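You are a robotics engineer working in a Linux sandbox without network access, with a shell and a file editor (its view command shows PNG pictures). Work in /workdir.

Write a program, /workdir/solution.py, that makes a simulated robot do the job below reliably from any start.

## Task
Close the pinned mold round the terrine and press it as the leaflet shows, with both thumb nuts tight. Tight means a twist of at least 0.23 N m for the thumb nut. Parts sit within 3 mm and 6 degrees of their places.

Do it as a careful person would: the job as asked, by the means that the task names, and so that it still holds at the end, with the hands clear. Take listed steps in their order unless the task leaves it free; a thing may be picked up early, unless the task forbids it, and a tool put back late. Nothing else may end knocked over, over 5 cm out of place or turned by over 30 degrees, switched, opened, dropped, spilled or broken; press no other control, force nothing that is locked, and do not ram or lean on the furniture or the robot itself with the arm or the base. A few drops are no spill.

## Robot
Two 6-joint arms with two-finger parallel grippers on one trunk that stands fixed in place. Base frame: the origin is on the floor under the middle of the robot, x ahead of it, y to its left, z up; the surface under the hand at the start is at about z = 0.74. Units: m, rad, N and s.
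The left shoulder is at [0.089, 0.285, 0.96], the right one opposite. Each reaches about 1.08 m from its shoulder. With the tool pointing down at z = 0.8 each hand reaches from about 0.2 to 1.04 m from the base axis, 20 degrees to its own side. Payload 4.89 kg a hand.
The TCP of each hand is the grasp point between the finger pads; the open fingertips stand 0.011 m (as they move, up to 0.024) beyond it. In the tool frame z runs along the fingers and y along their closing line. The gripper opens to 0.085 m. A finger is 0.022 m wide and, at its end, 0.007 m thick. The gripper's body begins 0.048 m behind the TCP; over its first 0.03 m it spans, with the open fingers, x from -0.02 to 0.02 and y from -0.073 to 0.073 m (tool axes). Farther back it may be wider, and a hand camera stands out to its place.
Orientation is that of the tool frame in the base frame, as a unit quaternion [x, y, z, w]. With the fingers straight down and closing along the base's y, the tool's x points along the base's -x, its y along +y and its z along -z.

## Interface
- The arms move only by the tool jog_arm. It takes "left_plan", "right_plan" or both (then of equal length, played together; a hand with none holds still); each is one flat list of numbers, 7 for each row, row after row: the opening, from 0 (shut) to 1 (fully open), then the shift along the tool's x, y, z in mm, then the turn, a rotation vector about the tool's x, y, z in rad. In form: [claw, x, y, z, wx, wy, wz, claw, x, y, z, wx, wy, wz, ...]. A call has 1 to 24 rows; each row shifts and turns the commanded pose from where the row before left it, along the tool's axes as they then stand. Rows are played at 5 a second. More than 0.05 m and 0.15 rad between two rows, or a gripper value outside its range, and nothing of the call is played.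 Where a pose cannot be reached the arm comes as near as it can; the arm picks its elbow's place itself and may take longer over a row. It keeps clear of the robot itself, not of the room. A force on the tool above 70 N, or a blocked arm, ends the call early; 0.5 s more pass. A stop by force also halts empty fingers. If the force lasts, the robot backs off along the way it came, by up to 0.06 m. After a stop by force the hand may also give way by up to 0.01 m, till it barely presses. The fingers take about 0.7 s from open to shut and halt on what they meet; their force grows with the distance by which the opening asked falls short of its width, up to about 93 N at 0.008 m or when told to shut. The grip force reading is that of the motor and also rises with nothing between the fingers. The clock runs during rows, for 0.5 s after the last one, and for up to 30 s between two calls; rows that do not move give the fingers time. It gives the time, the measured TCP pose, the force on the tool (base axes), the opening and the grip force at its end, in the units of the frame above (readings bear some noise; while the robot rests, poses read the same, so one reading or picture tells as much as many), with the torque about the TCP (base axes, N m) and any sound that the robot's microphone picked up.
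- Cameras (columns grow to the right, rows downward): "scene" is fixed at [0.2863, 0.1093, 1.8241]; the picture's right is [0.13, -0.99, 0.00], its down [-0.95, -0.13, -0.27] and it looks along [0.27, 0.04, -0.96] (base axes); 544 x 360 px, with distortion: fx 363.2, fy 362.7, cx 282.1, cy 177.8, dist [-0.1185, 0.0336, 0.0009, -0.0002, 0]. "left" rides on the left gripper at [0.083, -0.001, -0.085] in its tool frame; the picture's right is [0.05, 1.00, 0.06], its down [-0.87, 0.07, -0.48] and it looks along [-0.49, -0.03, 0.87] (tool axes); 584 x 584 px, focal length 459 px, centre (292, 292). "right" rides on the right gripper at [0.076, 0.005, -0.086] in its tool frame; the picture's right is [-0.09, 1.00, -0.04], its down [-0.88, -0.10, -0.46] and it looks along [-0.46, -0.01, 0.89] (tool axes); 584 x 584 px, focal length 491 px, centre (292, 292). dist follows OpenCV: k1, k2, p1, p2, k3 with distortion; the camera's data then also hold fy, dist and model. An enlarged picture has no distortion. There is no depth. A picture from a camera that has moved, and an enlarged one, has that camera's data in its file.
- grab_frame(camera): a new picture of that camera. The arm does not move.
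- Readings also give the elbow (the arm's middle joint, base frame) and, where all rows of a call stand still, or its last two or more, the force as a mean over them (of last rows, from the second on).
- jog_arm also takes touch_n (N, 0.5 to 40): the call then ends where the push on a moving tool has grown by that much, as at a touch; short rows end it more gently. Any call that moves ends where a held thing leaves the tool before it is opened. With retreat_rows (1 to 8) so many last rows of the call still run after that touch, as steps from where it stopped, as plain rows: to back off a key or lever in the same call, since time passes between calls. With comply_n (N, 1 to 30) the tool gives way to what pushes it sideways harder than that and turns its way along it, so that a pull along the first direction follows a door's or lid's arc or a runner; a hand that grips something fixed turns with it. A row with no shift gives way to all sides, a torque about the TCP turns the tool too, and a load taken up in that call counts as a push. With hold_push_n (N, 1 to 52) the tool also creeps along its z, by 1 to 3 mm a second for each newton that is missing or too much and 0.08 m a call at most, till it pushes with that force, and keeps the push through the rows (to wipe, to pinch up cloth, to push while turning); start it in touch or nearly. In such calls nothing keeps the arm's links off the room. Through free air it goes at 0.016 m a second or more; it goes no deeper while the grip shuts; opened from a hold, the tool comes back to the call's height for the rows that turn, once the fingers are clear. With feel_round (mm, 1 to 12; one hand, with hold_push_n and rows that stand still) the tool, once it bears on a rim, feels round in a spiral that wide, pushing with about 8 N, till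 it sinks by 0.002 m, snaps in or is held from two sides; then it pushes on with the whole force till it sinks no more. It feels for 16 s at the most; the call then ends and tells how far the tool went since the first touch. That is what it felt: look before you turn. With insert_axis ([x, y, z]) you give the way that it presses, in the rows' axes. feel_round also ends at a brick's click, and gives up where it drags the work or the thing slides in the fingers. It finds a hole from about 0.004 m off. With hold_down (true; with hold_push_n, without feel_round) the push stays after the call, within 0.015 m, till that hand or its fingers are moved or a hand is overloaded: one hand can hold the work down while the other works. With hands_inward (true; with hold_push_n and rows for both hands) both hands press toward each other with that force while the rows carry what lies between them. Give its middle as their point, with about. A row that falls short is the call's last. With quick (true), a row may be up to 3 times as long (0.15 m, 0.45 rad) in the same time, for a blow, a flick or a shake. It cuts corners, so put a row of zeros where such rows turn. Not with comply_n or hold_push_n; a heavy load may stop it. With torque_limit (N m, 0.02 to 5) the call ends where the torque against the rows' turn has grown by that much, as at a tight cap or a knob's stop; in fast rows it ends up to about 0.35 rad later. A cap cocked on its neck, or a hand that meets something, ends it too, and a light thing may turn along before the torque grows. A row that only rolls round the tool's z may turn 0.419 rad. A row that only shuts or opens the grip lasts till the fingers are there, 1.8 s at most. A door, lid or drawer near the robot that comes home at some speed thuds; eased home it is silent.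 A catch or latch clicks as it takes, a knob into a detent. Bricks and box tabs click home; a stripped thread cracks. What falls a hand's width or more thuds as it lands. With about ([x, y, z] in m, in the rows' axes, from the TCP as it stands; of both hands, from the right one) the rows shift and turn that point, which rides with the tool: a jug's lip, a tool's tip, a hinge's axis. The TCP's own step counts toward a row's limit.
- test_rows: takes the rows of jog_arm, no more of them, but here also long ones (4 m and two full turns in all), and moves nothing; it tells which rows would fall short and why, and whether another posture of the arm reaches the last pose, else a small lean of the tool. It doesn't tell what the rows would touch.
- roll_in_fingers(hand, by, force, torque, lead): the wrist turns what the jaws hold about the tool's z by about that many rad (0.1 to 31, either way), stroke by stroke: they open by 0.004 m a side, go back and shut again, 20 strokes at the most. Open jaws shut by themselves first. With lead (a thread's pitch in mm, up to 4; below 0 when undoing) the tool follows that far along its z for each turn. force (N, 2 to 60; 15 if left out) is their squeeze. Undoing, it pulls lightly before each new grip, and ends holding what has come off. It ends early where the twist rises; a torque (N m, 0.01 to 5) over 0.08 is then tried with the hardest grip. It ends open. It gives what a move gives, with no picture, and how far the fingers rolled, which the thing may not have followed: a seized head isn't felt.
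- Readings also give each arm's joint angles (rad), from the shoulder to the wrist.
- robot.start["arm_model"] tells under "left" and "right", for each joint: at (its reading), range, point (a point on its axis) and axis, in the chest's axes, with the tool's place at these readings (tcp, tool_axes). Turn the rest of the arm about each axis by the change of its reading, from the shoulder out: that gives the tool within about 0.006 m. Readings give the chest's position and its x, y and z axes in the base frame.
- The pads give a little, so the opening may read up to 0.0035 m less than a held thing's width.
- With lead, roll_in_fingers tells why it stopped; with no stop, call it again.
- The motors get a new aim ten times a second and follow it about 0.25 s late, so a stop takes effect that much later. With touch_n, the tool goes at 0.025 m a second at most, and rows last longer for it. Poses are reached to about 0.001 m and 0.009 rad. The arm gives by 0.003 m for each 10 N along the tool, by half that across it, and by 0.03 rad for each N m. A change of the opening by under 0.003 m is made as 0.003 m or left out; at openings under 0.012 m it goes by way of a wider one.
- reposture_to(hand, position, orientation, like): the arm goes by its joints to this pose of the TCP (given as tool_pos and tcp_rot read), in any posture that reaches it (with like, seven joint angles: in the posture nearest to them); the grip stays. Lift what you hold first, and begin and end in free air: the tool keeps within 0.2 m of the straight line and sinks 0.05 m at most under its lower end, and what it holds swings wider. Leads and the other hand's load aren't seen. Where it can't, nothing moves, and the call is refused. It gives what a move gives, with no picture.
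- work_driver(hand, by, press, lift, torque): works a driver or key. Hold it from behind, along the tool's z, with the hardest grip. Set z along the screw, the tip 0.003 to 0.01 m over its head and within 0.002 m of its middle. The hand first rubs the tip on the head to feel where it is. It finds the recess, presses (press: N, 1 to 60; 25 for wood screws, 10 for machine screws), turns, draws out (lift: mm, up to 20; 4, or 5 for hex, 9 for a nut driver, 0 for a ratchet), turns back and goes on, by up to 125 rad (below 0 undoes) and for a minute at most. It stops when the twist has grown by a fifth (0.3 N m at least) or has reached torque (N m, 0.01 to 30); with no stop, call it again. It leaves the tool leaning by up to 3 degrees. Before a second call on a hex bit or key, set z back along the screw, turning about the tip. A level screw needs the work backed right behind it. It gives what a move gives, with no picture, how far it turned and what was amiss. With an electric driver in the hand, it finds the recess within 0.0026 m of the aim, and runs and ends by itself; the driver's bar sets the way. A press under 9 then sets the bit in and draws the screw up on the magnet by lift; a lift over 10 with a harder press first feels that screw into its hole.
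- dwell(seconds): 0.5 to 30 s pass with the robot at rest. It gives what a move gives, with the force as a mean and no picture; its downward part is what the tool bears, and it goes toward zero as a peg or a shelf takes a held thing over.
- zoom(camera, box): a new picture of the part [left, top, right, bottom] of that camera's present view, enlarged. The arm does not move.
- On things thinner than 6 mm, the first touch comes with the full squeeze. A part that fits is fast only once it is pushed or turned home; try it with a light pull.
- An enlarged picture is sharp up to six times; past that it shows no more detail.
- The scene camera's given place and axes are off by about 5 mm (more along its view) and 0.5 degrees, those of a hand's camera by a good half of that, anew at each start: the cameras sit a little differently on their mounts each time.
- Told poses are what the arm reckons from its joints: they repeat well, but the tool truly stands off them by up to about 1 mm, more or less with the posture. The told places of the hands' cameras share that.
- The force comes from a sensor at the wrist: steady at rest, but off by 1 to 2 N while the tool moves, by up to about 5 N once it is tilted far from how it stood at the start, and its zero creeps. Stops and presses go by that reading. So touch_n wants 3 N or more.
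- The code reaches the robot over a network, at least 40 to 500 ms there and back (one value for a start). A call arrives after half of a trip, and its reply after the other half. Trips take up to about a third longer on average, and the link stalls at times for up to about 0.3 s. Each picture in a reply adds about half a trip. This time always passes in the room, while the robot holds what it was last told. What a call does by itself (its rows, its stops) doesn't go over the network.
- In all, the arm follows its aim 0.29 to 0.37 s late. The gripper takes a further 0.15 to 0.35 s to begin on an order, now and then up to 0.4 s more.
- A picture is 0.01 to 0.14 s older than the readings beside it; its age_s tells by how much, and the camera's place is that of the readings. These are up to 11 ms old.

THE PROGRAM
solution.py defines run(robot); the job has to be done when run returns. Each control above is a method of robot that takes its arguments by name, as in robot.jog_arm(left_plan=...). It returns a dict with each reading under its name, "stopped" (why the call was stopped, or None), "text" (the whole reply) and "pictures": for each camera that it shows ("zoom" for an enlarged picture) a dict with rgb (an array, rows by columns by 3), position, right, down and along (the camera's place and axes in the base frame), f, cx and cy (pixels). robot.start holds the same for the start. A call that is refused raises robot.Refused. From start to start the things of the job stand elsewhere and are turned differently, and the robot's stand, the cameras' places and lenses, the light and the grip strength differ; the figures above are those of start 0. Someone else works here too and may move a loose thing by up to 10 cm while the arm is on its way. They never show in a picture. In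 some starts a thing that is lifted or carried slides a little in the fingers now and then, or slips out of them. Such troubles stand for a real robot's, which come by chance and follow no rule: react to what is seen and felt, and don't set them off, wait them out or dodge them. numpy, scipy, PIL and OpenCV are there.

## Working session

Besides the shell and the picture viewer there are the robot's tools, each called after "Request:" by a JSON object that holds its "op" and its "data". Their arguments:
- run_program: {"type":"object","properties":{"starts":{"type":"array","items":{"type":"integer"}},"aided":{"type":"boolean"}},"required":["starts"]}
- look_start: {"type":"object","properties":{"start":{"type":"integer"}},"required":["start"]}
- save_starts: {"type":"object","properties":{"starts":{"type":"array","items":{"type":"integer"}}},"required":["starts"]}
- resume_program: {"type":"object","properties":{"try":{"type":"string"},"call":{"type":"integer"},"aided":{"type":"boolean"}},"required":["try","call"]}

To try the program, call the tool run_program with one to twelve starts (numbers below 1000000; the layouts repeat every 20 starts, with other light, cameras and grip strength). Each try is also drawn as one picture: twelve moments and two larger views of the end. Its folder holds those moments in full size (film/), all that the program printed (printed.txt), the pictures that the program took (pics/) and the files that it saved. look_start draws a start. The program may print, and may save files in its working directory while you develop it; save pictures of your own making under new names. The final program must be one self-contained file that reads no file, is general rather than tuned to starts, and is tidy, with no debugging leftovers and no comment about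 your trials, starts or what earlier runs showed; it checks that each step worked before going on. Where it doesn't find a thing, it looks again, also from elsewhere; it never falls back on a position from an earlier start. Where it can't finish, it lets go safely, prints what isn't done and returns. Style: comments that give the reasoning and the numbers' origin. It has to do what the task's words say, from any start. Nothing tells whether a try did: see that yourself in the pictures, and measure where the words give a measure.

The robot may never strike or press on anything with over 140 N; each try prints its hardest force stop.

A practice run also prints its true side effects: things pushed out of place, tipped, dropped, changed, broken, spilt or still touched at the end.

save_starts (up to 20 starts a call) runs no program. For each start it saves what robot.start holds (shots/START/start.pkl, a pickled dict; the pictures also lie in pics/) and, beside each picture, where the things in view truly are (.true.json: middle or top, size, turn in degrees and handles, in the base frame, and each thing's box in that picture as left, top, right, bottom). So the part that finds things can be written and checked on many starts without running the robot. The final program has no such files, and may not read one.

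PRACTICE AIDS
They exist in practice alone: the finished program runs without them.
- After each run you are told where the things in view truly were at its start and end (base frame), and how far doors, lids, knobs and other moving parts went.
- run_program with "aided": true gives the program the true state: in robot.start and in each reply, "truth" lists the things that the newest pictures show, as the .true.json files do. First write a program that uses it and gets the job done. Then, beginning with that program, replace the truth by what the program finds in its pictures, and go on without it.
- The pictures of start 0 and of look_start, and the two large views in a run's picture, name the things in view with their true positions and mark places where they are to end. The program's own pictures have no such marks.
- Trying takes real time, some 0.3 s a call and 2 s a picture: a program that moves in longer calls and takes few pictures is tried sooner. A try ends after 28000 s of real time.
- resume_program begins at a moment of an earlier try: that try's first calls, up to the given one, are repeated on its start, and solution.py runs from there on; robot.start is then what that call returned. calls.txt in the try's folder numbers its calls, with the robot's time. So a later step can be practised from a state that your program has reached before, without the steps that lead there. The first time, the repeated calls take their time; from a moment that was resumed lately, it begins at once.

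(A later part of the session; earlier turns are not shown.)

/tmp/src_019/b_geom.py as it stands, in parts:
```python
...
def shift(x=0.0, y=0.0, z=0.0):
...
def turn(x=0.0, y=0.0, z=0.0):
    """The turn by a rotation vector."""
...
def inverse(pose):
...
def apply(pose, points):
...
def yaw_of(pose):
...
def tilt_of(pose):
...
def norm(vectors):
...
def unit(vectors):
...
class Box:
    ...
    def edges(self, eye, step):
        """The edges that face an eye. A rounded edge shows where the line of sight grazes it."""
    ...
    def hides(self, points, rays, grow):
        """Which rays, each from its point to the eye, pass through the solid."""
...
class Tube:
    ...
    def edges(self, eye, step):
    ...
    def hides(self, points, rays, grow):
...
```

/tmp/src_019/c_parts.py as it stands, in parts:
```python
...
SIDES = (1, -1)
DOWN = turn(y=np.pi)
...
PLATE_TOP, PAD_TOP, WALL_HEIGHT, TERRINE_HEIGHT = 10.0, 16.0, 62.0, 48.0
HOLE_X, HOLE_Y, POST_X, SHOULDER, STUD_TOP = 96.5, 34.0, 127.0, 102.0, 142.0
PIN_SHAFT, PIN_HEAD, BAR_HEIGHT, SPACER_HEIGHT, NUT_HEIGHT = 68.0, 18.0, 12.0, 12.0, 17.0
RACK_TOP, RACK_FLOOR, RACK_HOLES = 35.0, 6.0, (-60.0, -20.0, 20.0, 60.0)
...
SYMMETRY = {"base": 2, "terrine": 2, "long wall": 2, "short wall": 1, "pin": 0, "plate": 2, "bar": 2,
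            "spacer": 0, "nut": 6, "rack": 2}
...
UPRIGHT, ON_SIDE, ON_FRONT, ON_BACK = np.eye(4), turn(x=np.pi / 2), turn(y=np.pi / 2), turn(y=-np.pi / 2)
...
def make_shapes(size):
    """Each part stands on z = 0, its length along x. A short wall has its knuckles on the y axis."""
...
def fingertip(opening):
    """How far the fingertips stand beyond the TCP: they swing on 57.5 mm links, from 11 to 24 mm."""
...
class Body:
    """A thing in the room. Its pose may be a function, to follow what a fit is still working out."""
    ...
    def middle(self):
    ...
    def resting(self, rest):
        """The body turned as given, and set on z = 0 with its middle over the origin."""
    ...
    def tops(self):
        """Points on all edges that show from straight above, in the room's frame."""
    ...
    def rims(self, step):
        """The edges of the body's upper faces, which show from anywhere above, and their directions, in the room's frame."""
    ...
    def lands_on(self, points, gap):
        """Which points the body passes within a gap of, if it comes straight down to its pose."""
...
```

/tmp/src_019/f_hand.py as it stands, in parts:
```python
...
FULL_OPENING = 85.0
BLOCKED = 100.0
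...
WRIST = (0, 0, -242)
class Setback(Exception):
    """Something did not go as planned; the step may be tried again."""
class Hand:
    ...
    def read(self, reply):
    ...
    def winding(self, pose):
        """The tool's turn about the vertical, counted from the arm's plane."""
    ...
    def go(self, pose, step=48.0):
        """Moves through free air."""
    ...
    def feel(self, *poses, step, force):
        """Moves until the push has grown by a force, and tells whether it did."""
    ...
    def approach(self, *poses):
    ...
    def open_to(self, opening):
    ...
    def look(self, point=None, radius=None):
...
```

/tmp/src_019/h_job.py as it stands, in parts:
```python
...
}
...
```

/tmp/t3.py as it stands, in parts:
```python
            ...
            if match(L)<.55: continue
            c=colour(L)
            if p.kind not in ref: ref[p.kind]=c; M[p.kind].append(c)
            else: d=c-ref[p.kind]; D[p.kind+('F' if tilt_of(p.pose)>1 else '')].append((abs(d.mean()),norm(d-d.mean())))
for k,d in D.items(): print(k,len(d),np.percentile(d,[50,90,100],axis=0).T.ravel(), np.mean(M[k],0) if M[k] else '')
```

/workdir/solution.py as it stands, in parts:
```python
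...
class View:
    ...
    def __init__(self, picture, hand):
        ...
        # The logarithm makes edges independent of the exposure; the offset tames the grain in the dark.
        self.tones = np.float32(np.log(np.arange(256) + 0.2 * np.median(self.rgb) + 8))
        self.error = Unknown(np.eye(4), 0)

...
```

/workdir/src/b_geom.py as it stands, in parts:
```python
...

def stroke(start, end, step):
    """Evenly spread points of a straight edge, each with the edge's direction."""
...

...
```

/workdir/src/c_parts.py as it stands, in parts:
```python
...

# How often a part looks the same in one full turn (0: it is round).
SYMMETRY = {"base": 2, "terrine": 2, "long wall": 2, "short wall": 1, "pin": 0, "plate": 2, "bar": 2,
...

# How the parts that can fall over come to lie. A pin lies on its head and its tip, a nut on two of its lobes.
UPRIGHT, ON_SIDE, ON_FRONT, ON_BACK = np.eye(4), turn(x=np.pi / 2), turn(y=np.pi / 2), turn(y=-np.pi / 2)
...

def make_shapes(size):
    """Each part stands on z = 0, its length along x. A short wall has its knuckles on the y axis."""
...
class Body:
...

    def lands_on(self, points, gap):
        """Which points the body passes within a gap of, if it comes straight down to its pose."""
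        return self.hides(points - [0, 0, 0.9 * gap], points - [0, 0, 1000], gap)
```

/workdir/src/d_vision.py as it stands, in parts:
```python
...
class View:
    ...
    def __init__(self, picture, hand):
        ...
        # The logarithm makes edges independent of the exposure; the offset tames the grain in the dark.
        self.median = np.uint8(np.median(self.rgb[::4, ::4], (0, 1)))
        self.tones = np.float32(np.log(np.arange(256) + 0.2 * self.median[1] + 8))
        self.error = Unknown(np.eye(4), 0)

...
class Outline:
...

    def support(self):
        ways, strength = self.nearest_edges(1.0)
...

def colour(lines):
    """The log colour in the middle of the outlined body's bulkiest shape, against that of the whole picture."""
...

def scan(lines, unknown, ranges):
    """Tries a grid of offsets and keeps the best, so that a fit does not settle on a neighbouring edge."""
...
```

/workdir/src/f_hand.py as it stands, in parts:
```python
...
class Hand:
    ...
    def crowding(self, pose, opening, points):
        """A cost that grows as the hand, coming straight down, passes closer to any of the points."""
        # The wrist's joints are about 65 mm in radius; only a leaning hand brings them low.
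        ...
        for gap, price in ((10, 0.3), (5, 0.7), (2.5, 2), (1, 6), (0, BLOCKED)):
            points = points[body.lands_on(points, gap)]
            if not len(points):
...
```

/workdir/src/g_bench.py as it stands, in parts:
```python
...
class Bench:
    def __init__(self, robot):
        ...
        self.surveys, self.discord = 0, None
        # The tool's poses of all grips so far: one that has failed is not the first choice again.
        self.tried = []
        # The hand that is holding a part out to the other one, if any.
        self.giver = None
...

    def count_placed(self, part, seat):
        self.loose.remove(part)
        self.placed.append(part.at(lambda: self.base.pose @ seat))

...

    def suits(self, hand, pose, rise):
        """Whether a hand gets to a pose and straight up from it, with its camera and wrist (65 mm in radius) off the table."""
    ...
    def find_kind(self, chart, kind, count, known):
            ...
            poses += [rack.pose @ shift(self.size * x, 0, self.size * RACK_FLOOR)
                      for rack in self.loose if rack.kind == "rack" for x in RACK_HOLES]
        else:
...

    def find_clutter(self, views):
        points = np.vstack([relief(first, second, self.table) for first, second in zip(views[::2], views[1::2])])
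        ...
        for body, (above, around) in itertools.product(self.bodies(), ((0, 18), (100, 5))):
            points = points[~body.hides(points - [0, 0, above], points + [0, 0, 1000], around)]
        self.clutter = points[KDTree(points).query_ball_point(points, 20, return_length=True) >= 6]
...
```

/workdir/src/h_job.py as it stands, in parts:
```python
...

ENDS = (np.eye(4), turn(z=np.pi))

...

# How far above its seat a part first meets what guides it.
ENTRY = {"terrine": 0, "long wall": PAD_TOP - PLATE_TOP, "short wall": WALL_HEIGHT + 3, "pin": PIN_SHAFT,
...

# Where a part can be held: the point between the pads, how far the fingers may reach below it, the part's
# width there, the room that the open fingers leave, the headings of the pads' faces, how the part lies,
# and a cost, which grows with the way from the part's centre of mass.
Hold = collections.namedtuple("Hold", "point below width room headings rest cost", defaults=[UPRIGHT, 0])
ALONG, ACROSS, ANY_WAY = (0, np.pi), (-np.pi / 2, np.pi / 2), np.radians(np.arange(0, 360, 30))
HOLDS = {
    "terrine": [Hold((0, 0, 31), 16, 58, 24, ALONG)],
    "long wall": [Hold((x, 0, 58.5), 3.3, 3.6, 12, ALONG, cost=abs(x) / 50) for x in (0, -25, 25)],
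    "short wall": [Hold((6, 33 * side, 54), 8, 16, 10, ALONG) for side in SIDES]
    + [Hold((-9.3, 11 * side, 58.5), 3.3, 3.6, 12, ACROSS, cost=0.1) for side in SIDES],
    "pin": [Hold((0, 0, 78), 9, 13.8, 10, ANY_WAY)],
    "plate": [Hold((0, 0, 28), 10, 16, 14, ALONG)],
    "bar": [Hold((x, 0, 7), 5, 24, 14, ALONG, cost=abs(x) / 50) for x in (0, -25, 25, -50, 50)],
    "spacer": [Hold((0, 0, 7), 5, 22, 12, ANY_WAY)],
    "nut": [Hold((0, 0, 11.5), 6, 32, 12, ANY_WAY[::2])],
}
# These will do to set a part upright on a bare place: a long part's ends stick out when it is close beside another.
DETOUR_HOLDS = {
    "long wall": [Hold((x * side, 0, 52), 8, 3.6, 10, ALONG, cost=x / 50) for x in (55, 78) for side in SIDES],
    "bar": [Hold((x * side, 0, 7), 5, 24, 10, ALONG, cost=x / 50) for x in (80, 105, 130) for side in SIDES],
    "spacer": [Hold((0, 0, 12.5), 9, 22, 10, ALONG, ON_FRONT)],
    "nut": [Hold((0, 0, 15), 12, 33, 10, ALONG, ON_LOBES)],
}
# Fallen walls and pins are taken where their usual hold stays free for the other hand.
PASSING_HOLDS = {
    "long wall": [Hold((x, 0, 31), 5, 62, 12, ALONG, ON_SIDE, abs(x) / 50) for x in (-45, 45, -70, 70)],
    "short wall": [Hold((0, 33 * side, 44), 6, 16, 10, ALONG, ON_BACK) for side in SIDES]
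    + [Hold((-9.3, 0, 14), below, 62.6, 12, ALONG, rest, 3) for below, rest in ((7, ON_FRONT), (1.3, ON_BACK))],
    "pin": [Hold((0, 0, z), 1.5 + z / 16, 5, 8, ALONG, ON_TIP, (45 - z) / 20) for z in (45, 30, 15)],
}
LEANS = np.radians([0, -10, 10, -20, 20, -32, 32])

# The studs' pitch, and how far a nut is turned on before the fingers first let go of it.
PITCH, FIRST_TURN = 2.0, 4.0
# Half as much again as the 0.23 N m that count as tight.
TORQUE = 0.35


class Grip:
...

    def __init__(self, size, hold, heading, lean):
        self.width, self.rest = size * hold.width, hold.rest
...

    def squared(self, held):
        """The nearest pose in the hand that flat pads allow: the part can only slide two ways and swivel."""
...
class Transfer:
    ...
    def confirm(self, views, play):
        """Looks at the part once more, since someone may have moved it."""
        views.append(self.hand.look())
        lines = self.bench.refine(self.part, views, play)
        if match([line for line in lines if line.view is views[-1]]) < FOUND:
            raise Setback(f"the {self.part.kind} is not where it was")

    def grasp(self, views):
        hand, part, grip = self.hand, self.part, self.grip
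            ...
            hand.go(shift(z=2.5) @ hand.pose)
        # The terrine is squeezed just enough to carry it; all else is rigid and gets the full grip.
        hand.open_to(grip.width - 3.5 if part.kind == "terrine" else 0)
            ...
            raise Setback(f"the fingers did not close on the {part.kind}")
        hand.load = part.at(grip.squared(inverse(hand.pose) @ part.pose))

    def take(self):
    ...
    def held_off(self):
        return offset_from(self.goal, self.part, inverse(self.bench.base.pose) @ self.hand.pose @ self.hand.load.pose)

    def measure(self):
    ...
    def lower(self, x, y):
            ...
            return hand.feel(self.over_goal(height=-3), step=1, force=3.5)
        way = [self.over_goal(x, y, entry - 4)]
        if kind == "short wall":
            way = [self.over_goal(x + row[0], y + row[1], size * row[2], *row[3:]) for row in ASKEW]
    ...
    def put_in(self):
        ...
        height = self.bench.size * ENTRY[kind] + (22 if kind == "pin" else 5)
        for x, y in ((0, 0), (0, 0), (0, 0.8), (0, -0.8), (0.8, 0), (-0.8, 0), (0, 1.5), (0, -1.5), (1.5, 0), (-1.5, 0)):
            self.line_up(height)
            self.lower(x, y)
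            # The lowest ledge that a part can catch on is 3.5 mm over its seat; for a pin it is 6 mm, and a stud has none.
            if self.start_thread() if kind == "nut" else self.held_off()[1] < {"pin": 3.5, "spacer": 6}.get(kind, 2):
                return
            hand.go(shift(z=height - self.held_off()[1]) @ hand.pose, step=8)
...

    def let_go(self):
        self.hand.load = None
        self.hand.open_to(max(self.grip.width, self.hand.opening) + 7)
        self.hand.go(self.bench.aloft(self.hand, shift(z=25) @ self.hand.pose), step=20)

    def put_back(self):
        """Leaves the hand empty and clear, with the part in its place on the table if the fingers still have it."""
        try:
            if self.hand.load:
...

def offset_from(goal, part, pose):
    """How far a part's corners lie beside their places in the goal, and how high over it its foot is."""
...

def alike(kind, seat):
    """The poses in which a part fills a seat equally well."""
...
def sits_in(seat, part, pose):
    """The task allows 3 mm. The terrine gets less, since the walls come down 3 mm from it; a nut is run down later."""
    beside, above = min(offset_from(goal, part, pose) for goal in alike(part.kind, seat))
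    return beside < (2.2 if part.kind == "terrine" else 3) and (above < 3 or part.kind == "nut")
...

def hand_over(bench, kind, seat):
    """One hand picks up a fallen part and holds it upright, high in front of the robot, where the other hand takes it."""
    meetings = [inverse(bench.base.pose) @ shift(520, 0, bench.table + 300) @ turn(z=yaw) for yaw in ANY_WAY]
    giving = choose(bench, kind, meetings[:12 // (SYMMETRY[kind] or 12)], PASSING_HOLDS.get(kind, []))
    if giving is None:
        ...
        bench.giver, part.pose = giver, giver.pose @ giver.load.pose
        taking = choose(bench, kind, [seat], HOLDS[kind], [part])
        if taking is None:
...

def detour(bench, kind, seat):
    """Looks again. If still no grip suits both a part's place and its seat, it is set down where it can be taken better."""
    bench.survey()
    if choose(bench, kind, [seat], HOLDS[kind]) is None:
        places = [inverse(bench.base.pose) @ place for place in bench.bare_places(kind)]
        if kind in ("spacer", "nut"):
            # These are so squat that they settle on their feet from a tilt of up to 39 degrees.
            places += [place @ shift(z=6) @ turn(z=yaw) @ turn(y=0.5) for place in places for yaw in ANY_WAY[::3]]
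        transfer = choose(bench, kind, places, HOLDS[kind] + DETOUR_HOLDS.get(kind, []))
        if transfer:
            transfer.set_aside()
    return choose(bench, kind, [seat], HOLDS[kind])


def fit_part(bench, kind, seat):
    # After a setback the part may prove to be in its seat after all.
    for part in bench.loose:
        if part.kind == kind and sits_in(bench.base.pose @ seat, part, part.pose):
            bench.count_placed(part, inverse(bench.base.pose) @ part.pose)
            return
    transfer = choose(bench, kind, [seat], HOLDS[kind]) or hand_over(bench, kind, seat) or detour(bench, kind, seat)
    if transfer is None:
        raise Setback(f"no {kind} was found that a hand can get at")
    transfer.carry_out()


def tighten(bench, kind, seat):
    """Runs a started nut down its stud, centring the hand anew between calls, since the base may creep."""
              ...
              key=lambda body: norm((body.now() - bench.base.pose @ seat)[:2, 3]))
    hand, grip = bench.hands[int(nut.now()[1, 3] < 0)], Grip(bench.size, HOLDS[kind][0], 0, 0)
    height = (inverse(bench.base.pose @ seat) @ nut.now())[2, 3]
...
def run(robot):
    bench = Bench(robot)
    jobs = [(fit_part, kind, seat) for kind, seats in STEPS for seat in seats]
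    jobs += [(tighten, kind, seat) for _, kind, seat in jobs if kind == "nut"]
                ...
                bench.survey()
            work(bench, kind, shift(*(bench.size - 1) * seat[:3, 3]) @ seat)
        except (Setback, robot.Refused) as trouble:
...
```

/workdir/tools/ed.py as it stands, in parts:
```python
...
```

```bash
cd /workdir && cat > /tmp/e4.py <<'EOF'
exec(open('/workdir/tools/ed.py').read())
between(V,'def colour(lines):','def scan(lines','''def hue(lines):
    """The shares of red, green and blue in the middle of the outlined body's bulkiest shape."""
    body = lines[0].body
    corners = max(body.shapes, key=lambda shape: np.prod(shape.high - shape.low)).corners()
    points = apply(body.now(), 0.4 * corners + 0.6 * corners.mean(0))
    colours = np.hstack([pick_pixels(line.view.rgb, line.view.project(points)[None]) for line in lines])
    return np.median(unit(colours[0] + 10.0), 0)


''')
sub(V,'''        self.median = np.uint8(np.median(self.rgb[::4, ::4], (0, 1)))
        self.tones = np.float32(np.log(np.arange(256) + 0.2 * self.median[1] + 8))
''','''        self.tones = np.float32(np.log(np.arange(256) + 0.2 * np.median(self.rgb) + 8))
''')
EOF
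python3 /tmp/e4.py; sed -i 's/c=colour(L)/c=hue(L)/; s/(abs(d.mean()),norm(d-d.mean()))/norm(d)/' /tmp/t3.py; python3 /tmp/t3.py
```

```text
long wall 26 [0.09 0.18 0.22] [0.68 0.56 0.47]
short wall 48 [0.03 0.1  0.15] [0.68 0.57 0.46]
pin 125 [0.02 0.48 0.59] [0.84 0.38 0.34]
nut 70 [0.   0.01 0.02] [0.6  0.57 0.56]
spacer 70 [0.01 0.01 0.02] [0.6  0.58 0.56]
bar 30 [0.01 0.33 0.35] [0.37 0.51 0.77]
rack 31 [0.01 0.02 0.06] [0.59 0.58 0.56]
plate 30 [0.   0.04 0.04] [0.6  0.58 0.55]
terrine 4 [0.07 0.18 0.2 ] [0.75 0.52 0.4 ]
long wallF 12 [0.03 0.2  0.22] 
short wallF 1 [0.19 0.19 0.19] 
pinF 5 [0.05 0.19 0.26] 
```

```bash
cd /workdir && cat > /tmp/t3.py <<'EOF'
exec(open('/workdir/tools/off.py').read())
M=collections.defaultdict(list)
for d in sorted(glob.glob('/workdir/runs/01[89]*')+glob.glob('/workdir/runs/020*')):
    run=d.split('/')[-1]; r=[x for x in records(run) if x['tag']=='survey' and x['loose']][0]; B,views=mkbench(r)
    for p in B.loose:
        L=outlines(views[::2],[p],B.bodies(p)); M[p.kind].append((hue(L),run,round(match(L),2),p.pose[:2,3].round()))
for k,m in M.items():
    c=np.median([x[0] for x in m],0); m.sort(key=lambda x:-norm(x[0]-c)); print(k,c,np.percentile([norm(x[0]-c) for x in m],[50,90,100]),*m[0],'minmatch',min(x[2] for x in m))
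EOF
python3 /tmp/t3.py
```

```text
bar [0.34 0.52 0.79] [0.07 0.19 0.32] [0.58 0.58 0.58] 019_start50 0.85 [725. -67.] minmatch 0.66
rack [0.59 0.58 0.57] [0.02 0.04 0.05] [0.61 0.6  0.52] 019_start55 0.61 [768. -45.] minmatch 0.61
plate [0.59 0.58 0.55] [0.03 0.05 0.07] [0.63 0.6  0.5 ] 018_start3 0.66 [ 786. -306.] minmatch 0.66
terrine [0.77 0.53 0.39] [0.06 0.11 0.22] [0.61 0.58 0.53] 020_start0 0.62 [ 622. -177.] minmatch 0.57
long wall [0.64 0.57 0.51] [0.08 0.12 0.19] [0.76 0.55 0.36] 020_start1 0.67 [518. 285.] minmatch 0.54
short wall [0.65 0.58 0.49] [0.04 0.1  0.15] [0.74 0.57 0.37] 018_start3 0.66 [590.  66.] minmatch 0.54
pin [0.91 0.33 0.28] [0.07 0.13 0.51] [0.58 0.58 0.58] 019_start53 0.83 [ 878. -132.] minmatch 0.47
nut [0.59 0.57 0.57] [0.03 0.06 0.07] [0.53 0.59 0.61] 018_start19 0.88 [816. 241.] minmatch 0.69
spacer [0.59 0.58 0.56] [0.02 0.05 0.06] [0.55 0.59 0.59] 018_start19 0.87 [800. 301.] minmatch 0.66
```

```bash
cd /workdir && python3 - <<'EOF'
exec(open('/workdir/tools/ed.py').read())
between(V,'def hue(lines):','def scan(lines','')
EOF
cat > /tmp/t2.py <<'EOF'
exec(open('/workdir/tools/off.py').read()); exec(open('/workdir/tools/cases.py').read())
def slants(kind):
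    if SYMMETRY[kind] in (0,6): return [turn(y=a) for a in np.radians(np.arange(0,181,15))]
    if kind=='short wall':
        return [turn(x=a)@turn(y=b) for a in np.radians([0,-90,90,180]) for b in np.radians([0,-20,20])]+[turn(a,b)@r for r in (ON_FRONT,ON_BACK) for a in (0,-.25,.25) for b in (0,-.25,.25)]
    return [turn(y=p)@turn(x=a) for a in np.radians(np.arange(0,136 if kind!='bar' else 91,15)) for p in (0,-.1,.1)]
def refine(self, part, views, play):
    others=self.bodies(part)
    pose = Unknown(part.pose, [play, play, 4, .15,.15,.1], inverse(part.pose) @ shift(*part.middle()))
    s=search(views,[part.at(pose)],others,[pose],[{0: play, 1: play, 5: play / 100},{2:5,3:.15,4:.15}])
    part.pose=pose(); return outlines(views,[part],others)
ims=[]
for i in sys.argv[1:]:
    arg,kind,true,at=CASES[int(i)]
    B,views=case(arg); t0=time.time(); model=Body(kind,B.shapes[kind],None)
    B.loose=[p for p in B.loose if p.kind!=kind or (tilt_of(p.pose)<.1 and norm(p.middle()[:2]-true[:2])>30 and abs(p.pose[2,3]-B.table)<8)]
    rad=norm(model.resting(UPRIGHT).corners()).max()
    ch=Chart(views[::2],at,160+rad*.8,1.4,B.bodies()); C=[]; f=f'/tmp/c{i}.pkl'
    if os.path.exists(f): C=pickle.load(open(f,'rb'))
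    else:
        for s in slants(kind):
            m=model.resting(s)
            for h in range(0,81,8): C+=ch.candidates(m,B.table+h,4)
        pickle.dump(C,open(f,'wb'))
    C.sort(key=lambda c:-c[0]); t1=time.time()-t0
    P=np.vstack([model.at(UPRIGHT).edges(np.array(e)*1e3,8)[0] for e in ((1,1,1),(-1,-1,-1))]); bodies=[b for b in B.bodies()]
    def ok(p):
        W=apply(p,P)
        near=[b for b in bodies if norm(b.now()[:2,3]-W[:,:2]).min()<170]
        return any(b.hides(W,W+[0,0,1],5).any() for b in near) and np.any([b.hides(W,W+[0,0,200],-1) for b in near],0).mean()<.1
    K=list(itertools.islice((c for c in C if ok(c[1])),40)); t2=time.time()-t0-t1
    rk=[i for i,(_,p) in enumerate(K) if norm(model.at(p).middle()-[0,0,B.table]-true)<10]
    out=[]
    for v,p in K:
        part=model.at(p); L=refine(B,part,ch.views,2.5)
        if ok(part.pose): out.append((match(L)-.3/max(len(L),1),norm(part.middle()-[0,0,B.table]-true),np.degrees(tilt_of(part.pose))*(1 if B.has_room(part) else -1),L))
    out.sort(key=lambda o:-o[0])
    print(i,kind,f'{t1:.0f}+{t2:.0f}+{time.time()-t0-t1-t2:.0f}s ranks',rk[:3],'| true',[f'{s:.2f}/{e:.0f}/{t:.0f}' for s,e,t,_ in out if e<8][:2],'ghost',[f'{s:.2f}/{e:.0f}/{t:.0f}' for s,e,t,_ in out if e>=8][:2],flush=True)
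EOF
rm -f /tmp/c*.pkl; (OMP_NUM_THREADS=1 timeout 560 python3 /tmp/t2.py 0 2 4 6 8 10 > /tmp/o1 2>&1 &  OMP_NUM_THREADS=1 timeout 560 python3 /tmp/t2.py 1 3 5 7 9 11 > /tmp/o2 2>&1; wait); cat /tmp/o1 /tmp/o2
```

```text
0 long wall 56+0+16s ranks [0, 1, 6] | true ['0.68/1/77', '0.68/2/76'] ghost ['0.50/9/75', '0.46/10/73']
2 short wall 31+0+15s ranks [] | true [] ghost ['0.44/177/92', '0.42/75/76']
4 plate 40+0+10s ranks [0, 15, 27] | true ['0.58/1/8', '0.53/1/7'] ghost ['0.38/35/135', '0.32/36/135']
6 short wall 29+1+13s ranks [1, 2, 3] | true ['0.50/0/83', '0.47/0/82'] ghost ['0.41/63/89', '0.40/62/88']
8 pin 6+0+6s ranks [0] | true ['0.58/1/87'] ghost ['0.43/213/90', '0.42/248/126']
10 pin 7+0+7s ranks [21] | true ['0.58/3/113'] ghost ['0.52/152/120', '0.46/87/70']
1 long wall 56+0+14s ranks [0, 1, 2] | true ['0.63/1/89', '0.61/2/91'] ghost ['0.52/11/92', '0.51/11/89']
3 pin 7+0+7s ranks [] | true [] ghost ['0.59/105/88', '0.57/106/92']
5 plate 37+0+10s ranks [] | true [] ghost ['0.41/165/-6', '0.40/163/14']
7 bar 48+1+9s ranks [] | true [] ghost ['0.31/184/85', '0.29/189/86']
9 plate 38+0+11s ranks [0, 1, 3] | true ['0.63/1/-1', '0.63/1/-2'] ghost ['0.40/10/5', '0.37/15/6']
11 long wall 58+0+12s ranks [0, 6] | true ['0.57/1/18', '0.54/2/19'] ghost ['0.47/53/-10', '0.40/52/14']
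```

```bash
cd /workdir && python3 - <<'EOF'
s=open('/tmp/t2.py').read()
s=s.replace("ims=[]\n",'''def features(line):
    way = 3 * (line.normals() @ [1, 1j]) ** 2
    return np.column_stack([line.pixels(), way.real, way.imag])
def novel(L,EX):
    for l in L:
        F=[features(e) for e in EX if e.view is l.view]
        if F:
            F=np.vstack(F); f=features(l); d,j=KDTree(F).query(f); keep=(d>4)|(abs(np.sum((F[j]-f)[:,:2]*l.normals(),1))>1.5)
            l.points,l.along=l.points[keep],l.along[keep]
    return [l for l in L if len(l.points)>=4]
''')
s=s.replace("    out=[]\n","    out=[]; EX=outlines(ch.views,bodies)\n")
s=s.replace("L=refine(B,part,ch.views,2.5)\n","L=novel(refine(B,part,ch.views,2.5),EX)\n")
s+='''    o=[]
    for seat in dict(STEPS)[kind]:
        part=model.at(B.base.pose@shift(*(B.size-1)*seat[:3,3])@seat); L=B.refine(part,ch.views,2.5); m=match(L); o.append(f'{m:.2f}>{match(novel(L,EX)):.2f}')
    print('     seats',*o)
'''
open('/tmp/t2.py','w').write(s)
EOF
(OMP_NUM_THREADS=1 timeout 560 python3 /tmp/t2.py 0 2 4 6 8 10 > /tmp/o1 2>&1 &  OMP_NUM_THREADS=1 timeout 560 python3 /tmp/t2.py 1 3 5 7 9 11 > /tmp/o2 2>&1; wait); cat /tmp/o1 /tmp/o2 | sed "s/'//g"
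```

```text
0 long wall 0+0+17s ranks [0, 1, 6] | true [0.69/1/77, 0.68/2/76] ghost [0.50/9/75, 0.44/10/73]
     seats 0.65>0.00 0.29>0.25
2 short wall 0+0+16s ranks [] | true [] ghost [0.36/170/91, 0.35/152/88]
     seats 0.51>0.43 0.26>0.19
4 plate 0+0+11s ranks [0, 15, 27] | true [0.58/1/8, 0.52/1/7] ghost [0.33/35/135, 0.26/36/135]
     seats 0.45>0.49
6 short wall 0+1+15s ranks [1, 2, 3] | true [0.50/0/83, 0.47/0/82] ghost [0.39/62/88, 0.36/63/89]
     seats 0.60>0.55 0.35>0.26
8 pin 0+0+7s ranks [0] | true [0.61/1/87] ghost [0.37/248/126, 0.34/201/-94]
     seats 0.38>0.17 0.48>0.28 0.30>0.17 0.34>0.20
10 pin 0+0+8s ranks [21] | true [0.58/3/113] ghost [0.38/152/120, 0.31/155/53]
     seats 0.39>0.13 0.42>0.18 0.39>0.15 0.43>0.25
1 long wall 0+0+15s ranks [0, 1, 2] | true [0.65/1/89, 0.63/2/91] ghost [0.52/11/92, 0.51/11/90]
     seats 0.26>0.19 0.31>0.25
3 pin 0+0+8s ranks [] | true [] ghost [0.36/99/88, 0.36/106/92]
     seats 0.74>0.76 0.42>0.12 0.30>0.07 0.42>0.04
5 plate 0+0+11s ranks [] | true [] ghost [0.30/165/-6, 0.28/168/17]
     seats 0.56>0.38
7 bar 0+1+10s ranks [] | true [] ghost [0.16/184/85, 0.15/189/86]
     seats 0.22>0.16
9 plate 0+0+12s ranks [0, 1, 3] | true [0.62/1/-1, 0.60/1/-2] ghost [0.29/10/5, 0.27/15/6]
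     seats 0.72>0.71
11 long wall 0+0+14s ranks [0, 6] | true [0.56/1/18, 0.53/2/19] ghost [0.32/21/6, 0.31/13/5]
     seats 0.25>0.16 0.33>0.19
```

```bash
cd /workdir && cat > tools/ins.py <<'EOF'
exec(open('/workdir/tools/off.py').read())
M=collections.defaultdict(list)
for pat in sys.argv[1:]:
  for d in sorted(glob.glob(f'/workdir/runs/{pat}*')):
    last=None
    for r in records(d.split('/')[-1]):
        if r['tag'][0]=='i' and r['tag']!='inut':
            k=r['tag'][1:]; c=Body(k,make_shapes(r['size'])[k],None).corners(); off=inverse(r['goal'])@r['after']
            if SYMMETRY[k] not in (1,2): off=off@turn(z=-yaw_of(off))
            e=apply(off,c)-c; M[k].append((e[:,2].max(),norm(e[:,:2]).max(),abs(off[0,3]),abs(off[1,3])))
for k,m in M.items(): print(k,len(m),'top',np.percentile(m,[50,95,100],axis=0).T.ravel())
EOF
python3 tools/ins.py 016 018 019 020
```

```text
terrine 28 top [0.26 0.41 0.51 0.7  1.39 1.41 0.32 0.76 0.93 0.24 0.77 0.99]
long wall 48 top [-0.27  0.2   0.69  0.81  1.29  1.41  0.24  0.57  0.63  0.33  0.96  1.22]
short wall 43 top [0.13 0.45 0.65 0.83 1.48 1.89 0.4  0.9  1.66 0.44 0.93 1.  ]
pin 75 top [0.05 0.64 1.42 0.9  1.63 1.95 0.4  1.42 1.69 0.48 1.04 1.5 ]
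plate 16 top [-0.14  0.21  0.27  0.84  1.72  2.96  0.25  0.71  0.75  0.37  1.43  2.79]
bar 14 top [0.7  0.85 0.91 0.77 1.15 1.33 0.25 0.58 0.65 0.19 0.59 0.65]
spacer 28 top [0.32 0.55 2.3  0.49 0.84 1.4  0.18 0.56 1.35 0.34 0.66 0.78]
```

```bash
cd /workdir && cat > /tmp/e5.py <<'EOF'
exec(open('/workdir/tools/ed.py').read())
# ---- geometry
sub(GE,'''def stroke(start''','''def way_out(tool, height):
    """The shift that lifts the fingers by a height in their pads' plane, or straight up if that plane is nearly level."""
    closing = tool[:3, 1] * (abs(tool[2, 1]) < 0.75)
    return shift(*height * ([0, 0, 1] - closing[2] * closing) / (1 - closing[2] ** 2))


def stroke(start''')
# ---- parts
between(P,'# How the parts that can fall over','def make_shapes','''# How parts come to lie on the table: a pin on its head and its tip, a nut on two of its lobes,
# the plate on its edge and its rib.
UPRIGHT, ON_SIDE, ON_FRONT, ON_BACK = np.eye(4), turn(x=np.pi / 2), turn(y=np.pi / 2), turn(y=-np.pi / 2)
FALLEN = {"long wall": [ON_SIDE], "short wall": [ON_FRONT, ON_BACK, DOWN], "pin": [turn(y=np.arccos(4.4 / PIN_SHAFT))],
          "plate": [turn(x=np.arctan2(30, -23))], "bar": [ON_SIDE], "spacer": [ON_FRONT],
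          "nut": [ON_FRONT @ turn(z=np.pi / 6), DOWN]}


def slants(kind):
    """How a part may lie on or against other things, in steps that a fit can bridge."""
    steps = np.radians(np.arange(0, 181, 15))
    if kind == "short wall":
        return [turn(x, y) @ rest for rest in (UPRIGHT, ON_FRONT, ON_BACK) for x in (0, -0.26, 0.26) for y in (0, -0.26, 0.26)]
    if SYMMETRY[kind] == 2:
        return [turn(y=pitch) @ turn(x=roll) for roll in steps[:10] for pitch in (0, -0.1, 0.1)]
    return [turn(y=tilt) @ turn(z=np.pi / 6 * (kind == "nut")) for tilt in steps]


''')
sub(P,'''    def lands_on(self, points, gap):
        """Which points the body passes within a gap of, if it comes straight down to its pose."""
        return self.hides(points - [0, 0, 0.9 * gap], points - [0, 0, 1000], gap)''','''    def lands_on(self, points, gap, start=(0, 0, 1000)):
        """Which points the body passes within a gap of, if it comes down to its pose from that far off."""
        return self.hides(points - [0, 0, 0.9 * gap], points - start, gap)

    def covers(self, points, grow):
        """Which points lie in or under the body."""
        return self.hides(points, points + [0, 0, 1000], grow)''')
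# ---- vision
sub(V,'''    def support(self):''','''    def features(self):
        """The pixels with their edges' directions, of which 10 degrees count as much as a pixel."""
        way = 3 * (self.normals() @ [1, 1j]) ** 2
        return np.column_stack([self.pixels(), way.real, way.imag])

    def leave_out(self, known):
        """Drops the points on edges that a tree of known features already accounts for."""
        distances, nearest = known.query(self.features())
        aside = np.sum((known.data[nearest, :2] - self.pixels()) * self.normals(), 1)
        keep = (distances > 4) | (np.abs(aside) > 1.5)
        self.points, self.along = self.points[keep], self.along[keep]

    def support(self):''')
# ---- hand
sub(H,'''as the hand, coming straight down, passes''','''as the hand, coming down, passes''')
sub(H,'''body.lands_on(points, gap)]''','''body.lands_on(points, gap, way_out(pose, 150)[:3, 3])]''')
# ---- bench
sub(G,'''        # The tool's poses of all grips so far: one that has failed is not the first choice again.
        self.tried = []
''','''        # What has failed is not the first choice again: the tool's poses of all grips, and places that proved empty.
        self.tried, self.empty = [], []
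        # A part that has left a hand and is not known to be in its seat, as it was when last held.
        self.stray = None
''')
between(G,'    def refine(self','    def find_clutter','''    def refine(self, part, views, play):
        """Moves a loose part's pose onto its pictures, by up to play mm, and gives its outlines."""
        # The terrine and the plate may rest on the edge of a board, pins lean in their rack, and what fell may lie on anything.
        rise, tilt = {"terrine": (2.5, 0.05), "plate": (2.5, 0.05), "pin": (1.5, 0.02)}.get(part.kind, (1.5, 0.003))
        spin, scans = 0.1 if SYMMETRY[part.kind] else 0, []
        if tilt_of(part.pose) > 0.09 or self.giver:
            rise, tilt, spin, scans = 4, 0.1, 0.1, [{2: 5, 3: 0.13, 4: 0.13}]
        pose = Unknown(part.pose, [play, play, rise, tilt, tilt, spin], inverse(part.pose) @ shift(*part.middle()))
        others = self.bodies(part) + ([self.giver.body()] if self.giver else [])
        search(views, [part.at(pose)], others, [pose], [{0: play, 1: play} | ({5: play / 100} if spin else {}), *scans])
        part.pose = pose()
        return outlines(views, [part], others)

    def on_table(self, chart, model):
        """Likely poses for a part that rests on the table, on a board or in the rack."""
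        rests, poses = FALLEN.get(model.kind, []), []
        if model.kind == "pin":
            poses += [rack.pose @ shift(self.size * x, 0, self.size * RACK_FLOOR)
                      for rack in self.loose if rack.kind == "rack" for x in RACK_HOLES]
        else:
            rests = [UPRIGHT, *rests]
        for rest, board in itertools.product(rests, (0, 8)):
            found = chart.candidates(model.resting(rest), self.table + board, STOCK[model.kind] + 3, self.loose)
            poses += [pose for _, pose in found]
        return poses

    def on_others(self, views, part):
        """Likely poses for a stray part that has come to rest in a seat, or on or against other parts."""
        # Parts bounce and roll by up to about 150 mm.
        chart = Chart(views, part.middle()[:2], 150 + norm(part.corners()).max(), 1.4, self.bodies())
        heights = np.arange(self.table, max([self.table + 40, *(body.tops()[:, 2].max() + 8 for body in self.placed)]), 8)
        found = [option for slant in slants(part.kind) for z in heights for option in chart.candidates(part.resting(slant), z, 4)]
        skeleton = np.vstack([part.at(UPRIGHT).edges(np.full(3, 1000 * side), 8)[0] for side in SIDES])

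        def rests_there(pose):
            points = apply(pose, skeleton)
            return (any(body.covers(points, 5).any() for body in self.bodies())
                    and np.any([body.covers(points, -1) for body in self.bodies()], 0).mean() < 0.1)

        poses = (pose for _, pose in sorted(found, key=lambda option: -option[0]) if rests_there(pose))
        return [self.base.pose @ self.sized(seat) for seat in SEATS[part.kind]] + list(itertools.islice(poses, 40))

    def adopt(self, views, parts, count, known):
        """Adds the likeliest of some parts of one kind to the loose ones; known are the places of that kind so far."""
        explained, options = outlines(views, self.bodies()), []
        features = {view: [line.features() for line in explained if line.view is view] for view in views}
        trees = {view: KDTree(np.vstack([np.zeros(4), *features[view]])) for view in views}
        for part in parts:
            lines = self.refine(part, views, 2.5)
            for line in lines:
                line.leave_out(trees[line.view])
            lines = [line for line in lines if len(line.points) >= 4]
            # Chance edges seldom agree in many views, and a part most likely stands upright, or near where it was.
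            score = match(lines) - 0.3 / max(len(lines), 1)
            way = min((norm((part.middle() - body.middle())[:2]) for body in known), default=150 * tilt_of(part.pose))
            doubt = min(way, 300) / 1500 + 0.15 * sum(norm(part.middle() - place) < 15 for place in self.empty)
            if score > 0.75 * FOUND:
                options.append((score - doubt, part))
        for _, part in sorted(options, key=lambda option: -option[0]):
            if count and self.has_room(part):
                self.loose.append(part)
                count -= 1

    def find_parts(self, views):
        """A stray part comes last, when all that it might lie on is known."""
        chart, before, self.loose = Chart(views, *PATCH, 1.4), self.loose, []
        strays = [self.stray] if self.stray else []
        for kind, count in STOCK.items():
            model, known = Body(kind, self.shapes[kind], None), [body for body in before if body.kind == kind]
            count -= sum(body.kind == kind for body in self.placed + strays)
            if count:
                self.adopt(views, map(model.at, [body.pose for body in known] + self.on_table(chart, model)), count, known)
        for part in strays:
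            self.adopt(views, map(part.at, self.on_table(chart, part) + self.on_others(views, part)), 1, strays)
        self.marks = np.vstack([chart.marks(4 * np.round(self.table / 4) + board) for board in (0, 8)])
        self.stands = self.stands or [body.now()[:2, 3] for body in self.bodies()]

    def has_room(self, part):
        """Whether most of a part lies clear of the bodies found before it. One that lies over its like is an echo of it."""
        points = part.rims(4)[0]
        covered = [body.covers(points - [0, 0, 50], 2) if body.kind == part.kind else body.covers(points, 0)
                   for body in self.bodies()]
        return np.any(covered, 0).mean() < 0.3

''')
sub(G,'''            points = points[~body.hides(points - [0, 0, above], points + [0, 0, 1000], around)]''','''            points = points[~body.covers(points - [0, 0, above], around)]''')
sub(G,'''    def count_placed(self, part, seat):
        self.loose.remove(part)
''','''    def sized(self, seat):
        return shift(*(self.size - 1) * seat[:3, 3]) @ seat

    def count_placed(self, part, seat):
        self.stray = None
        self.loose.remove(part)
''')
# seats move to the parts
s=open(J).read(); a=s.index('ENDS = ('); b=s.index('# How far above its seat'); open(J,'w').write(s[:a]+s[b:])
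sub(P,'''# How often a part looks the same''','''# The leaflet's steps, in its order: each part with its seats in the base's frame.
ENDS = (np.eye(4), turn(z=np.pi))
SEATS = {
    "terrine": [shift(z=PAD_TOP)],
    "long wall": [end @ shift(0, HOLE_Y, PLATE_TOP) for end in ENDS],
    "short wall": [end @ shift(HOLE_X, 0, PLATE_TOP) for end in ENDS],
    "pin": [end @ shift(HOLE_X, side * HOLE_Y, PLATE_TOP + WALL_HEIGHT - PIN_SHAFT) for side in SIDES for end in ENDS],
    "plate": [shift(z=PAD_TOP + TERRINE_HEIGHT)],
    "bar": [shift(z=SHOULDER)],
    "spacer": [end @ shift(POST_X, 0, SHOULDER + BAR_HEIGHT) for end in ENDS],
    "nut": [end @ shift(POST_X, 0, SHOULDER + BAR_HEIGHT + SPACER_HEIGHT) for end in ENDS],
}

# How often a part looks the same''')
# ---- job
between(J,'# Where a part can be held','LEANS =','''# Where a part can be held: the point between the pads, how far the fingers may reach below it, the part's
# width there, the room that the open fingers leave, the directions they can close in, a cost, which grows
# with the way from the part's centre of mass, and how far over its seat the part has to be let go.
Hold = collections.namedtuple("Hold", "point below width room closings cost drop", defaults=[0, 0])
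BY_X, BY_Y, BY_Z = ([axis, -axis] for axis in np.eye(3))
YAWS = np.radians(np.arange(0, 360, 30))
ANY_WAY = [turn(z=yaw)[:3, 1] for yaw in YAWS]
HOLDS = {
    "terrine": [Hold((0, 0, 31), 16, 58, 24, BY_Y)],
    # A long wall stands only 8 mm over the terrine, too little for a safe hold. Held 11.5 mm deep,
    # it is let go once its foot is in the slot, and slides down the rest.
    "long wall": [Hold((x, 0, 56), 5.5, 3.6, 12, BY_Y, abs(x) / 50, 4.3) for x in (0, -25, 25)]
    + [Hold((0, 0, 58.5), 3.3, 3.6, 12, BY_Y, 5)],
    "short wall": [Hold((6, 33 * side, 54), 8, 16, 10, BY_Y) for side in SIDES]
    + [Hold((-9.3, 11 * side, 58.5), 3.3, 3.6, 12, BY_X, 2) for side in SIDES],
    "pin": [Hold((0, 0, 78), 9, 13.8, 10, ANY_WAY)],
    "plate": [Hold((0, 0, 28), 10, 16, 14, BY_Y)],
    "bar": [Hold((x, 0, 7), 5, 24, 14, BY_Y, abs(x) / 50) for x in (0, -25, 25, -50, 50)],
    "spacer": [Hold((0, 0, 7), 5, 22, 12, ANY_WAY)],
    "nut": [Hold((0, 0, 11.5), 8.5, 32, 12, ANY_WAY[::2])],
}
# These do for a part that has fallen or is hemmed in. They leave its usual hold free for the other hand.
SPARE_HOLDS = {
    "terrine": [],
    "long wall": [Hold((x * side, 0, z), below, width, room, closings, x / 50 - below / 3) for side in SIDES
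                  for x, z, below, width, room, closings in (
                      (45, 31, 5, 62, 12, BY_Z), (70, 31, 5, 62, 12, BY_Z), (102, 15.2, 4, 30.5, 8, BY_Z),
                      (98, 15.2, -3.2, 30.5, 8, BY_Z), (55, 52, 8, 3.6, 10, BY_Y), (78, 52, 8, 3.6, 10, BY_Y))],
    "short wall": [Hold((0, 33 * side, 44), 6, 16, 10, BY_Y) for side in SIDES]
    + [Hold((-9.3, 0, 14), below, 62.6, 12, BY_Y, 5 - below / 3) for below in (7, 1.3)],
    "pin": [Hold((0, 0, z), 1.5 + z / 16, 5, 8, BY_Y, (45 - z) / 20) for z in (45, 30, 15)],
    "plate": [Hold((x * end, 23 * side, 4), 8, 8, 10, BY_Z, x / 50) for x in (50, 72) for end in SIDES for side in SIDES],
    "bar": [Hold((x * side, 0, 6), below, width, 10, closings, x / 50) for x in (80, 105, 130) for side in SIDES
            for below, width, closings in ((4, 24, BY_Y), (8, 12, BY_Z))],
    "spacer": [Hold((0, 0, 12.5), 9, 22, 10, BY_Y)],
    "nut": [Hold((0, 0, z), below, 33, 10, BY_Y, 3 - below / 4) for z, below in ((15, 12), (8, 8))],
}
''')
between(J,'    def __init__(self, size, hold, heading','    def squared','''    def __init__(self, size, hold, closing, lean, up=(0, 0, 1)):
        self.width, self.drop = size * hold.width, size * hold.drop
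        self.opening = min(self.width + hold.room, FULL_OPENING)
        # A leaning finger, 22 mm wide, reaches deepest with a corner.
        beyond = (size * hold.below - 11 * abs(np.sin(lean))) / np.cos(lean)
        self.pinch = shift(z=fingertip(self.width) - beyond)
        plumb, across = shift(*size * np.array(hold.point)), unit(np.cross(up, closing))
        plumb[:3, :3] = np.column_stack([across, closing, np.cross(across, closing)])
        self.tool = plumb @ turn(y=lean) @ inverse(self.pinch)
        self.cost = 3 * abs(lean) + hold.cost

    def tips(self):
        """Points 2 mm inside the open fingers' ends, in the tool frame."""
        return [(x, side * (self.opening / 2 + 3), fingertip(self.opening) - 2) for x in (-7, 7) for side in SIDES]

''')
sub(J,'''        views.append(self.hand.look())
        lines = self.bench.refine(self.part, views, play)
        if match([line for line in lines if line.view is views[-1]]) < FOUND:
''','''        views.append(self.hand.look())
        place, lines = self.part.middle(), self.bench.refine(self.part, views, play)
        if match([line for line in lines if line.view is views[-1]]) < FOUND:
            self.bench.empty.append(place)
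''')
between(J,'    def grasp(self, views):','        # The terrine is squeezed','''    def over_part(self, height):
        pose = self.part.pose @ self.grip.tool
        return way_out(pose, height) @ pose

    def grasp(self, views):
        hand, part, grip = self.hand, self.part, self.grip
        self.bench.tried.append(self.over_part(0))
        hand.asked = FULL_OPENING
        self.bench.travel(hand, self.over_part(max(80, self.bench.table + 190 - self.over_part(0)[2, 3])))
        self.confirm(views, 8)
        # The second look is from where the fingertips are 15 mm over the part.
        height = apply(part.pose, part.corners())[:, 2].max() + 15 + fingertip(0) - self.over_part(0)[2, 3]
        hand.asked = grip.opening
        hand.approach(self.over_part(height))
        self.confirm(views, 2)
        # On the last millimetres the fingertips may touch what a thin part lies on.
        if hand.feel(self.over_part(height - 10), self.over_part(0), step=5, force=6):
            if hand.pose[2, 3] > self.over_part(3)[2, 3]:
                raise Setback(f"the {hand.name} hand met something on its way")
            hand.go(shift(z=2.5) @ hand.pose)
''')
sub(J,'''        hand.load = part.at(grip.squared(inverse(hand.pose) @ part.pose))
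''','''        hand.load, self.bench.stray = part.at(grip.squared(inverse(hand.pose) @ part.pose)), None
''')
sub(J,'''        return offset_from(self.goal, self.part, inverse(self.bench.base.pose) @ self.hand.pose @ self.hand.load.pose)
''','''        """How far the part in the hand is beside its goal, and how high over it."""
        off = offsets(self.bench.base.pose @ self.goal, self.part, self.hand.pose @ self.hand.load.pose)
        return norm(off[:, :2]).max(), off[:, 2].mean()
''')
sub(J,'''        way = [self.over_goal(x, y, entry - 4)]
''','''        if self.grip.drop:
            return hand.feel(self.over_goal(x, y, self.grip.drop), step=1, force=3.5)
        way = [self.over_goal(x, y, entry - 4)]
''')
sub(J,'''        for x, y in ((0, 0), (0, 0), (0, 0.8)''','''        # The lowest ledge that a part can catch on is 3.5 mm over its seat; for a pin it is 6 mm, and a stud has none.
        home = {"pin": 3.5, "spacer": 6}.get(kind, max(2, self.grip.drop + 1))
        for x, y in ((0, 0), (0, 0), (0, 0.8)''')
sub(J,'''            # The lowest ledge that a part can catch on is 3.5 mm over its seat; for a pin it is 6 mm, and a stud has none.
            if self.start_thread() if kind == "nut" else self.held_off()[1] < {"pin": 3.5, "spacer": 6}.get(kind, 2):''','''            if self.start_thread() if kind == "nut" else self.held_off()[1] < home:''')
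between(J,'    def let_go(self):','    def put_back','''    def let_go(self):
        bench, hand = self.bench, self.hand
        hand.load, bench.stray = None, bench.stray or self.part.at(hand.pose @ inverse(self.grip.tool))
        hand.open_to(max(self.grip.width, hand.opening) + 7)
        rise = bench.aloft(hand, shift(z=25) @ hand.pose)[2, 3] - hand.pose[2, 3]
        hand.go(bench.aloft(hand, way_out(hand.pose, rise) @ hand.pose), step=20)

''')
between(J,'def offset_from','def alike','''def offsets(goal, part, pose):
    """The ways from the places of a part's corners in a goal to where they are."""
    off, corners = inverse(goal) @ pose, part.corners()
    if SYMMETRY[part.kind] not in (1, 2):
        off = off @ turn(z=-yaw_of(off))
    return apply(off, corners) - corners


''')
between(J,'    beside, above = min(offset_from','def hand_over','''    beside, above = {"terrine": (2.2, 3), "nut": (3, STUD_TOP)}.get(part.kind, (3, 2.6))
    return any(norm(off[:, :2]).max() < beside and np.abs(off[:, 2]).max() < above
               for off in (offsets(goal, part, pose) for goal in alike(part.kind, seat)))


def grips_for(size, part, spare):
    """The usual grips, if the part is fairly upright; with spare also all others that it offers from above."""
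    up = part.pose[2, :3]
    holds = [(hold, (0, 0, 1)) for hold in HOLDS[part.kind] if up[2] > 0.85] + [(hold, up) for hold in SPARE_HOLDS[part.kind] if spare]
    return [Grip(size, hold, closing, lean, top) for hold, top in holds for lean in LEANS
            for closing in hold.closings if abs(closing @ up) < 0.7]


def choose(bench, parts, seats, spare=False):
    """The cheapest part, hand, grip and turn of a seat: upright, on the hand's own side and clear of all else."""
    options, points = [], {part: bench.obstacles(part) for part in parts}
    for part, hand in itertools.product(parts, (hand for hand in bench.hands if hand is not bench.giver)):
        # A part that stands on the base is in the way of its like.
        cost = max(-hand.side * part.pose[1, 3], 0) / 60 - 10 * bench.base.covers(part.middle()[None] * [1, 1, 0], 0)[0]
        options += [(cost + grip.cost, part, hand, grip) for grip in grips_for(bench.size, part, spare)]
    watchers = {hand: unit(bench.lookout(bench.other(hand))[:2, 3] - bench.base.pose[:2, 3]) for hand in bench.hands}
    lowest, best = BLOCKED / 2, None
    for cost, part, hand, grip in sorted(options, key=lambda option: option[0]):
        take = part.pose @ grip.tool
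        if cost > lowest or not bench.suits(hand, take, 60) or bench.buried(apply(take, grip.tips())):
            continue
        cost += hand.crowding(take, grip.opening, bench.giver.body().tops() if bench.giver else points[part])
        for goal in (goal for seat in seats for goal in alike(part.kind, seat)):
            put = bench.base.pose @ goal @ shift(z=grip.drop) @ grip.tool
            # The two cameras tell most, and the fingers hide least, with some 120 degrees between their views.
            total = cost + 0.5 * abs(put[:2, 0] @ watchers[hand] + 0.45) + 0.05 * abs(hand.winding(put) - hand.winding(take))
            total += max(-hand.side * apply(put, WRIST)[1], 0) / 200 + 4 * tilt_of(goal)
            room_to_turn = spare or part.kind != "nut" or hand.winding(put) > FIRST_TURN - 2.7
            if total < lowest and room_to_turn and bench.suits(hand, put, 150):
                total += hand.crowding(put, grip.width + 7, points[part])
                if total < lowest:
                    lowest, best = total, Transfer(bench, hand, part, grip, goal)
    return best


''')
sub(J,'''for yaw in ANY_WAY]
    giving = choose(bench, kind, meetings[:12 // (SYMMETRY[kind] or 12)], PASSING_HOLDS.get(kind, []))''','''for yaw in YAWS]
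    fallen = [part for part in bench.parts(kind) if tilt_of(part.pose) > 1 and kind not in SQUAT]
    giving = choose(bench, fallen, meetings[:12 // (SYMMETRY[kind] or 12)], spare=True)''')
sub(J,'''choose(bench, kind, [seat], HOLDS[kind], [part])''','''choose(bench, [part], [seat])''')
between(J,'def detour','def tighten','''def detour(bench, kind, seat):
    """Looks again. If still no grip suits both a part's place and its seat, it is set down where it can be taken better."""
    bench.survey()
    if bench.parts(kind) and choose(bench, bench.parts(kind), [seat]) is None:
        rests = [turn(y=0.5)] * (kind in SQUAT) + FALLEN.get(kind, [])[:2]
        poses = [UPRIGHT] + [turn(z=yaw) @ bench.parts(kind)[0].resting(rest).pose for rest in rests for yaw in YAWS[::3]]
        places = [inverse(bench.base.pose) @ place @ pose for place in bench.bare_places(kind) for pose in poses]
        transfer = choose(bench, bench.parts(kind), places, spare=True)
        if transfer:
            transfer.set_aside()
    return choose(bench, bench.parts(kind), [seat])


def fit_part(bench, kind, seat):
    # After a setback the part may prove to be in its seat after all.
    for part in bench.parts(kind):
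        if sits_in(bench.base.pose @ seat, part, part.pose):
            bench.count_placed(part, inverse(bench.base.pose) @ part.pose)
            return
    transfer = hand_over(bench, kind, seat) or choose(bench, bench.parts(kind), [seat]) or detour(bench, kind, seat)
    if transfer is None:
        raise Setback(f"no {kind} was found that a hand can get at")
    transfer.carry_out()


''')
sub(J,'''LEANS =''','''# These are too small for two hands, but settle on their feet from a tilt of up to 39 degrees.
SQUAT = ("spacer", "nut")
LEANS =''')
sub(J,'''Grip(bench.size, HOLDS[kind][0], 0, 0)''','''Grip(bench.size, HOLDS[kind][0], BY_Y[0], 0)''')
sub(J,'''for kind, seats in STEPS for''','''for kind, seats in SEATS.items() for''')
sub(J,'''shift(*(bench.size - 1) * seat[:3, 3]) @ seat)''','''bench.sized(seat))''')
sub(G,'''    def sized(self, seat):''','''    def parts(self, kind):
        return [part for part in self.loose if part.kind == kind]

    def sized(self, seat):''')
sub(G,'''    def suits(self, hand''','''    def buried(self, points):
        """Whether any of the points lies in a part, or in the table by more than a survey errs."""
        return points[:, 2].min() < self.table - 2.5 or any(body.covers(points, 0).any() for body in self.bodies())

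    def suits(self, hand''')
sub(G,'''                      for rack in self.loose if rack.kind == "rack" for x in RACK_HOLES]''','''                      for rack in self.parts("rack") for x in RACK_HOLES]''')
EOF
python3 /tmp/e5.py && grep -h "CHOOSE short" runs/019*/log.txt runs/016*/log.txt | sed 's/.*at \[ *\([-0-9]*\).*/\1/' | sort | uniq -c | tr '\n' ' '; python3 --version
```

```text
      1 -1       2 -10       1 -9       5 2      14 3       1 6 Python 3.13.15
```

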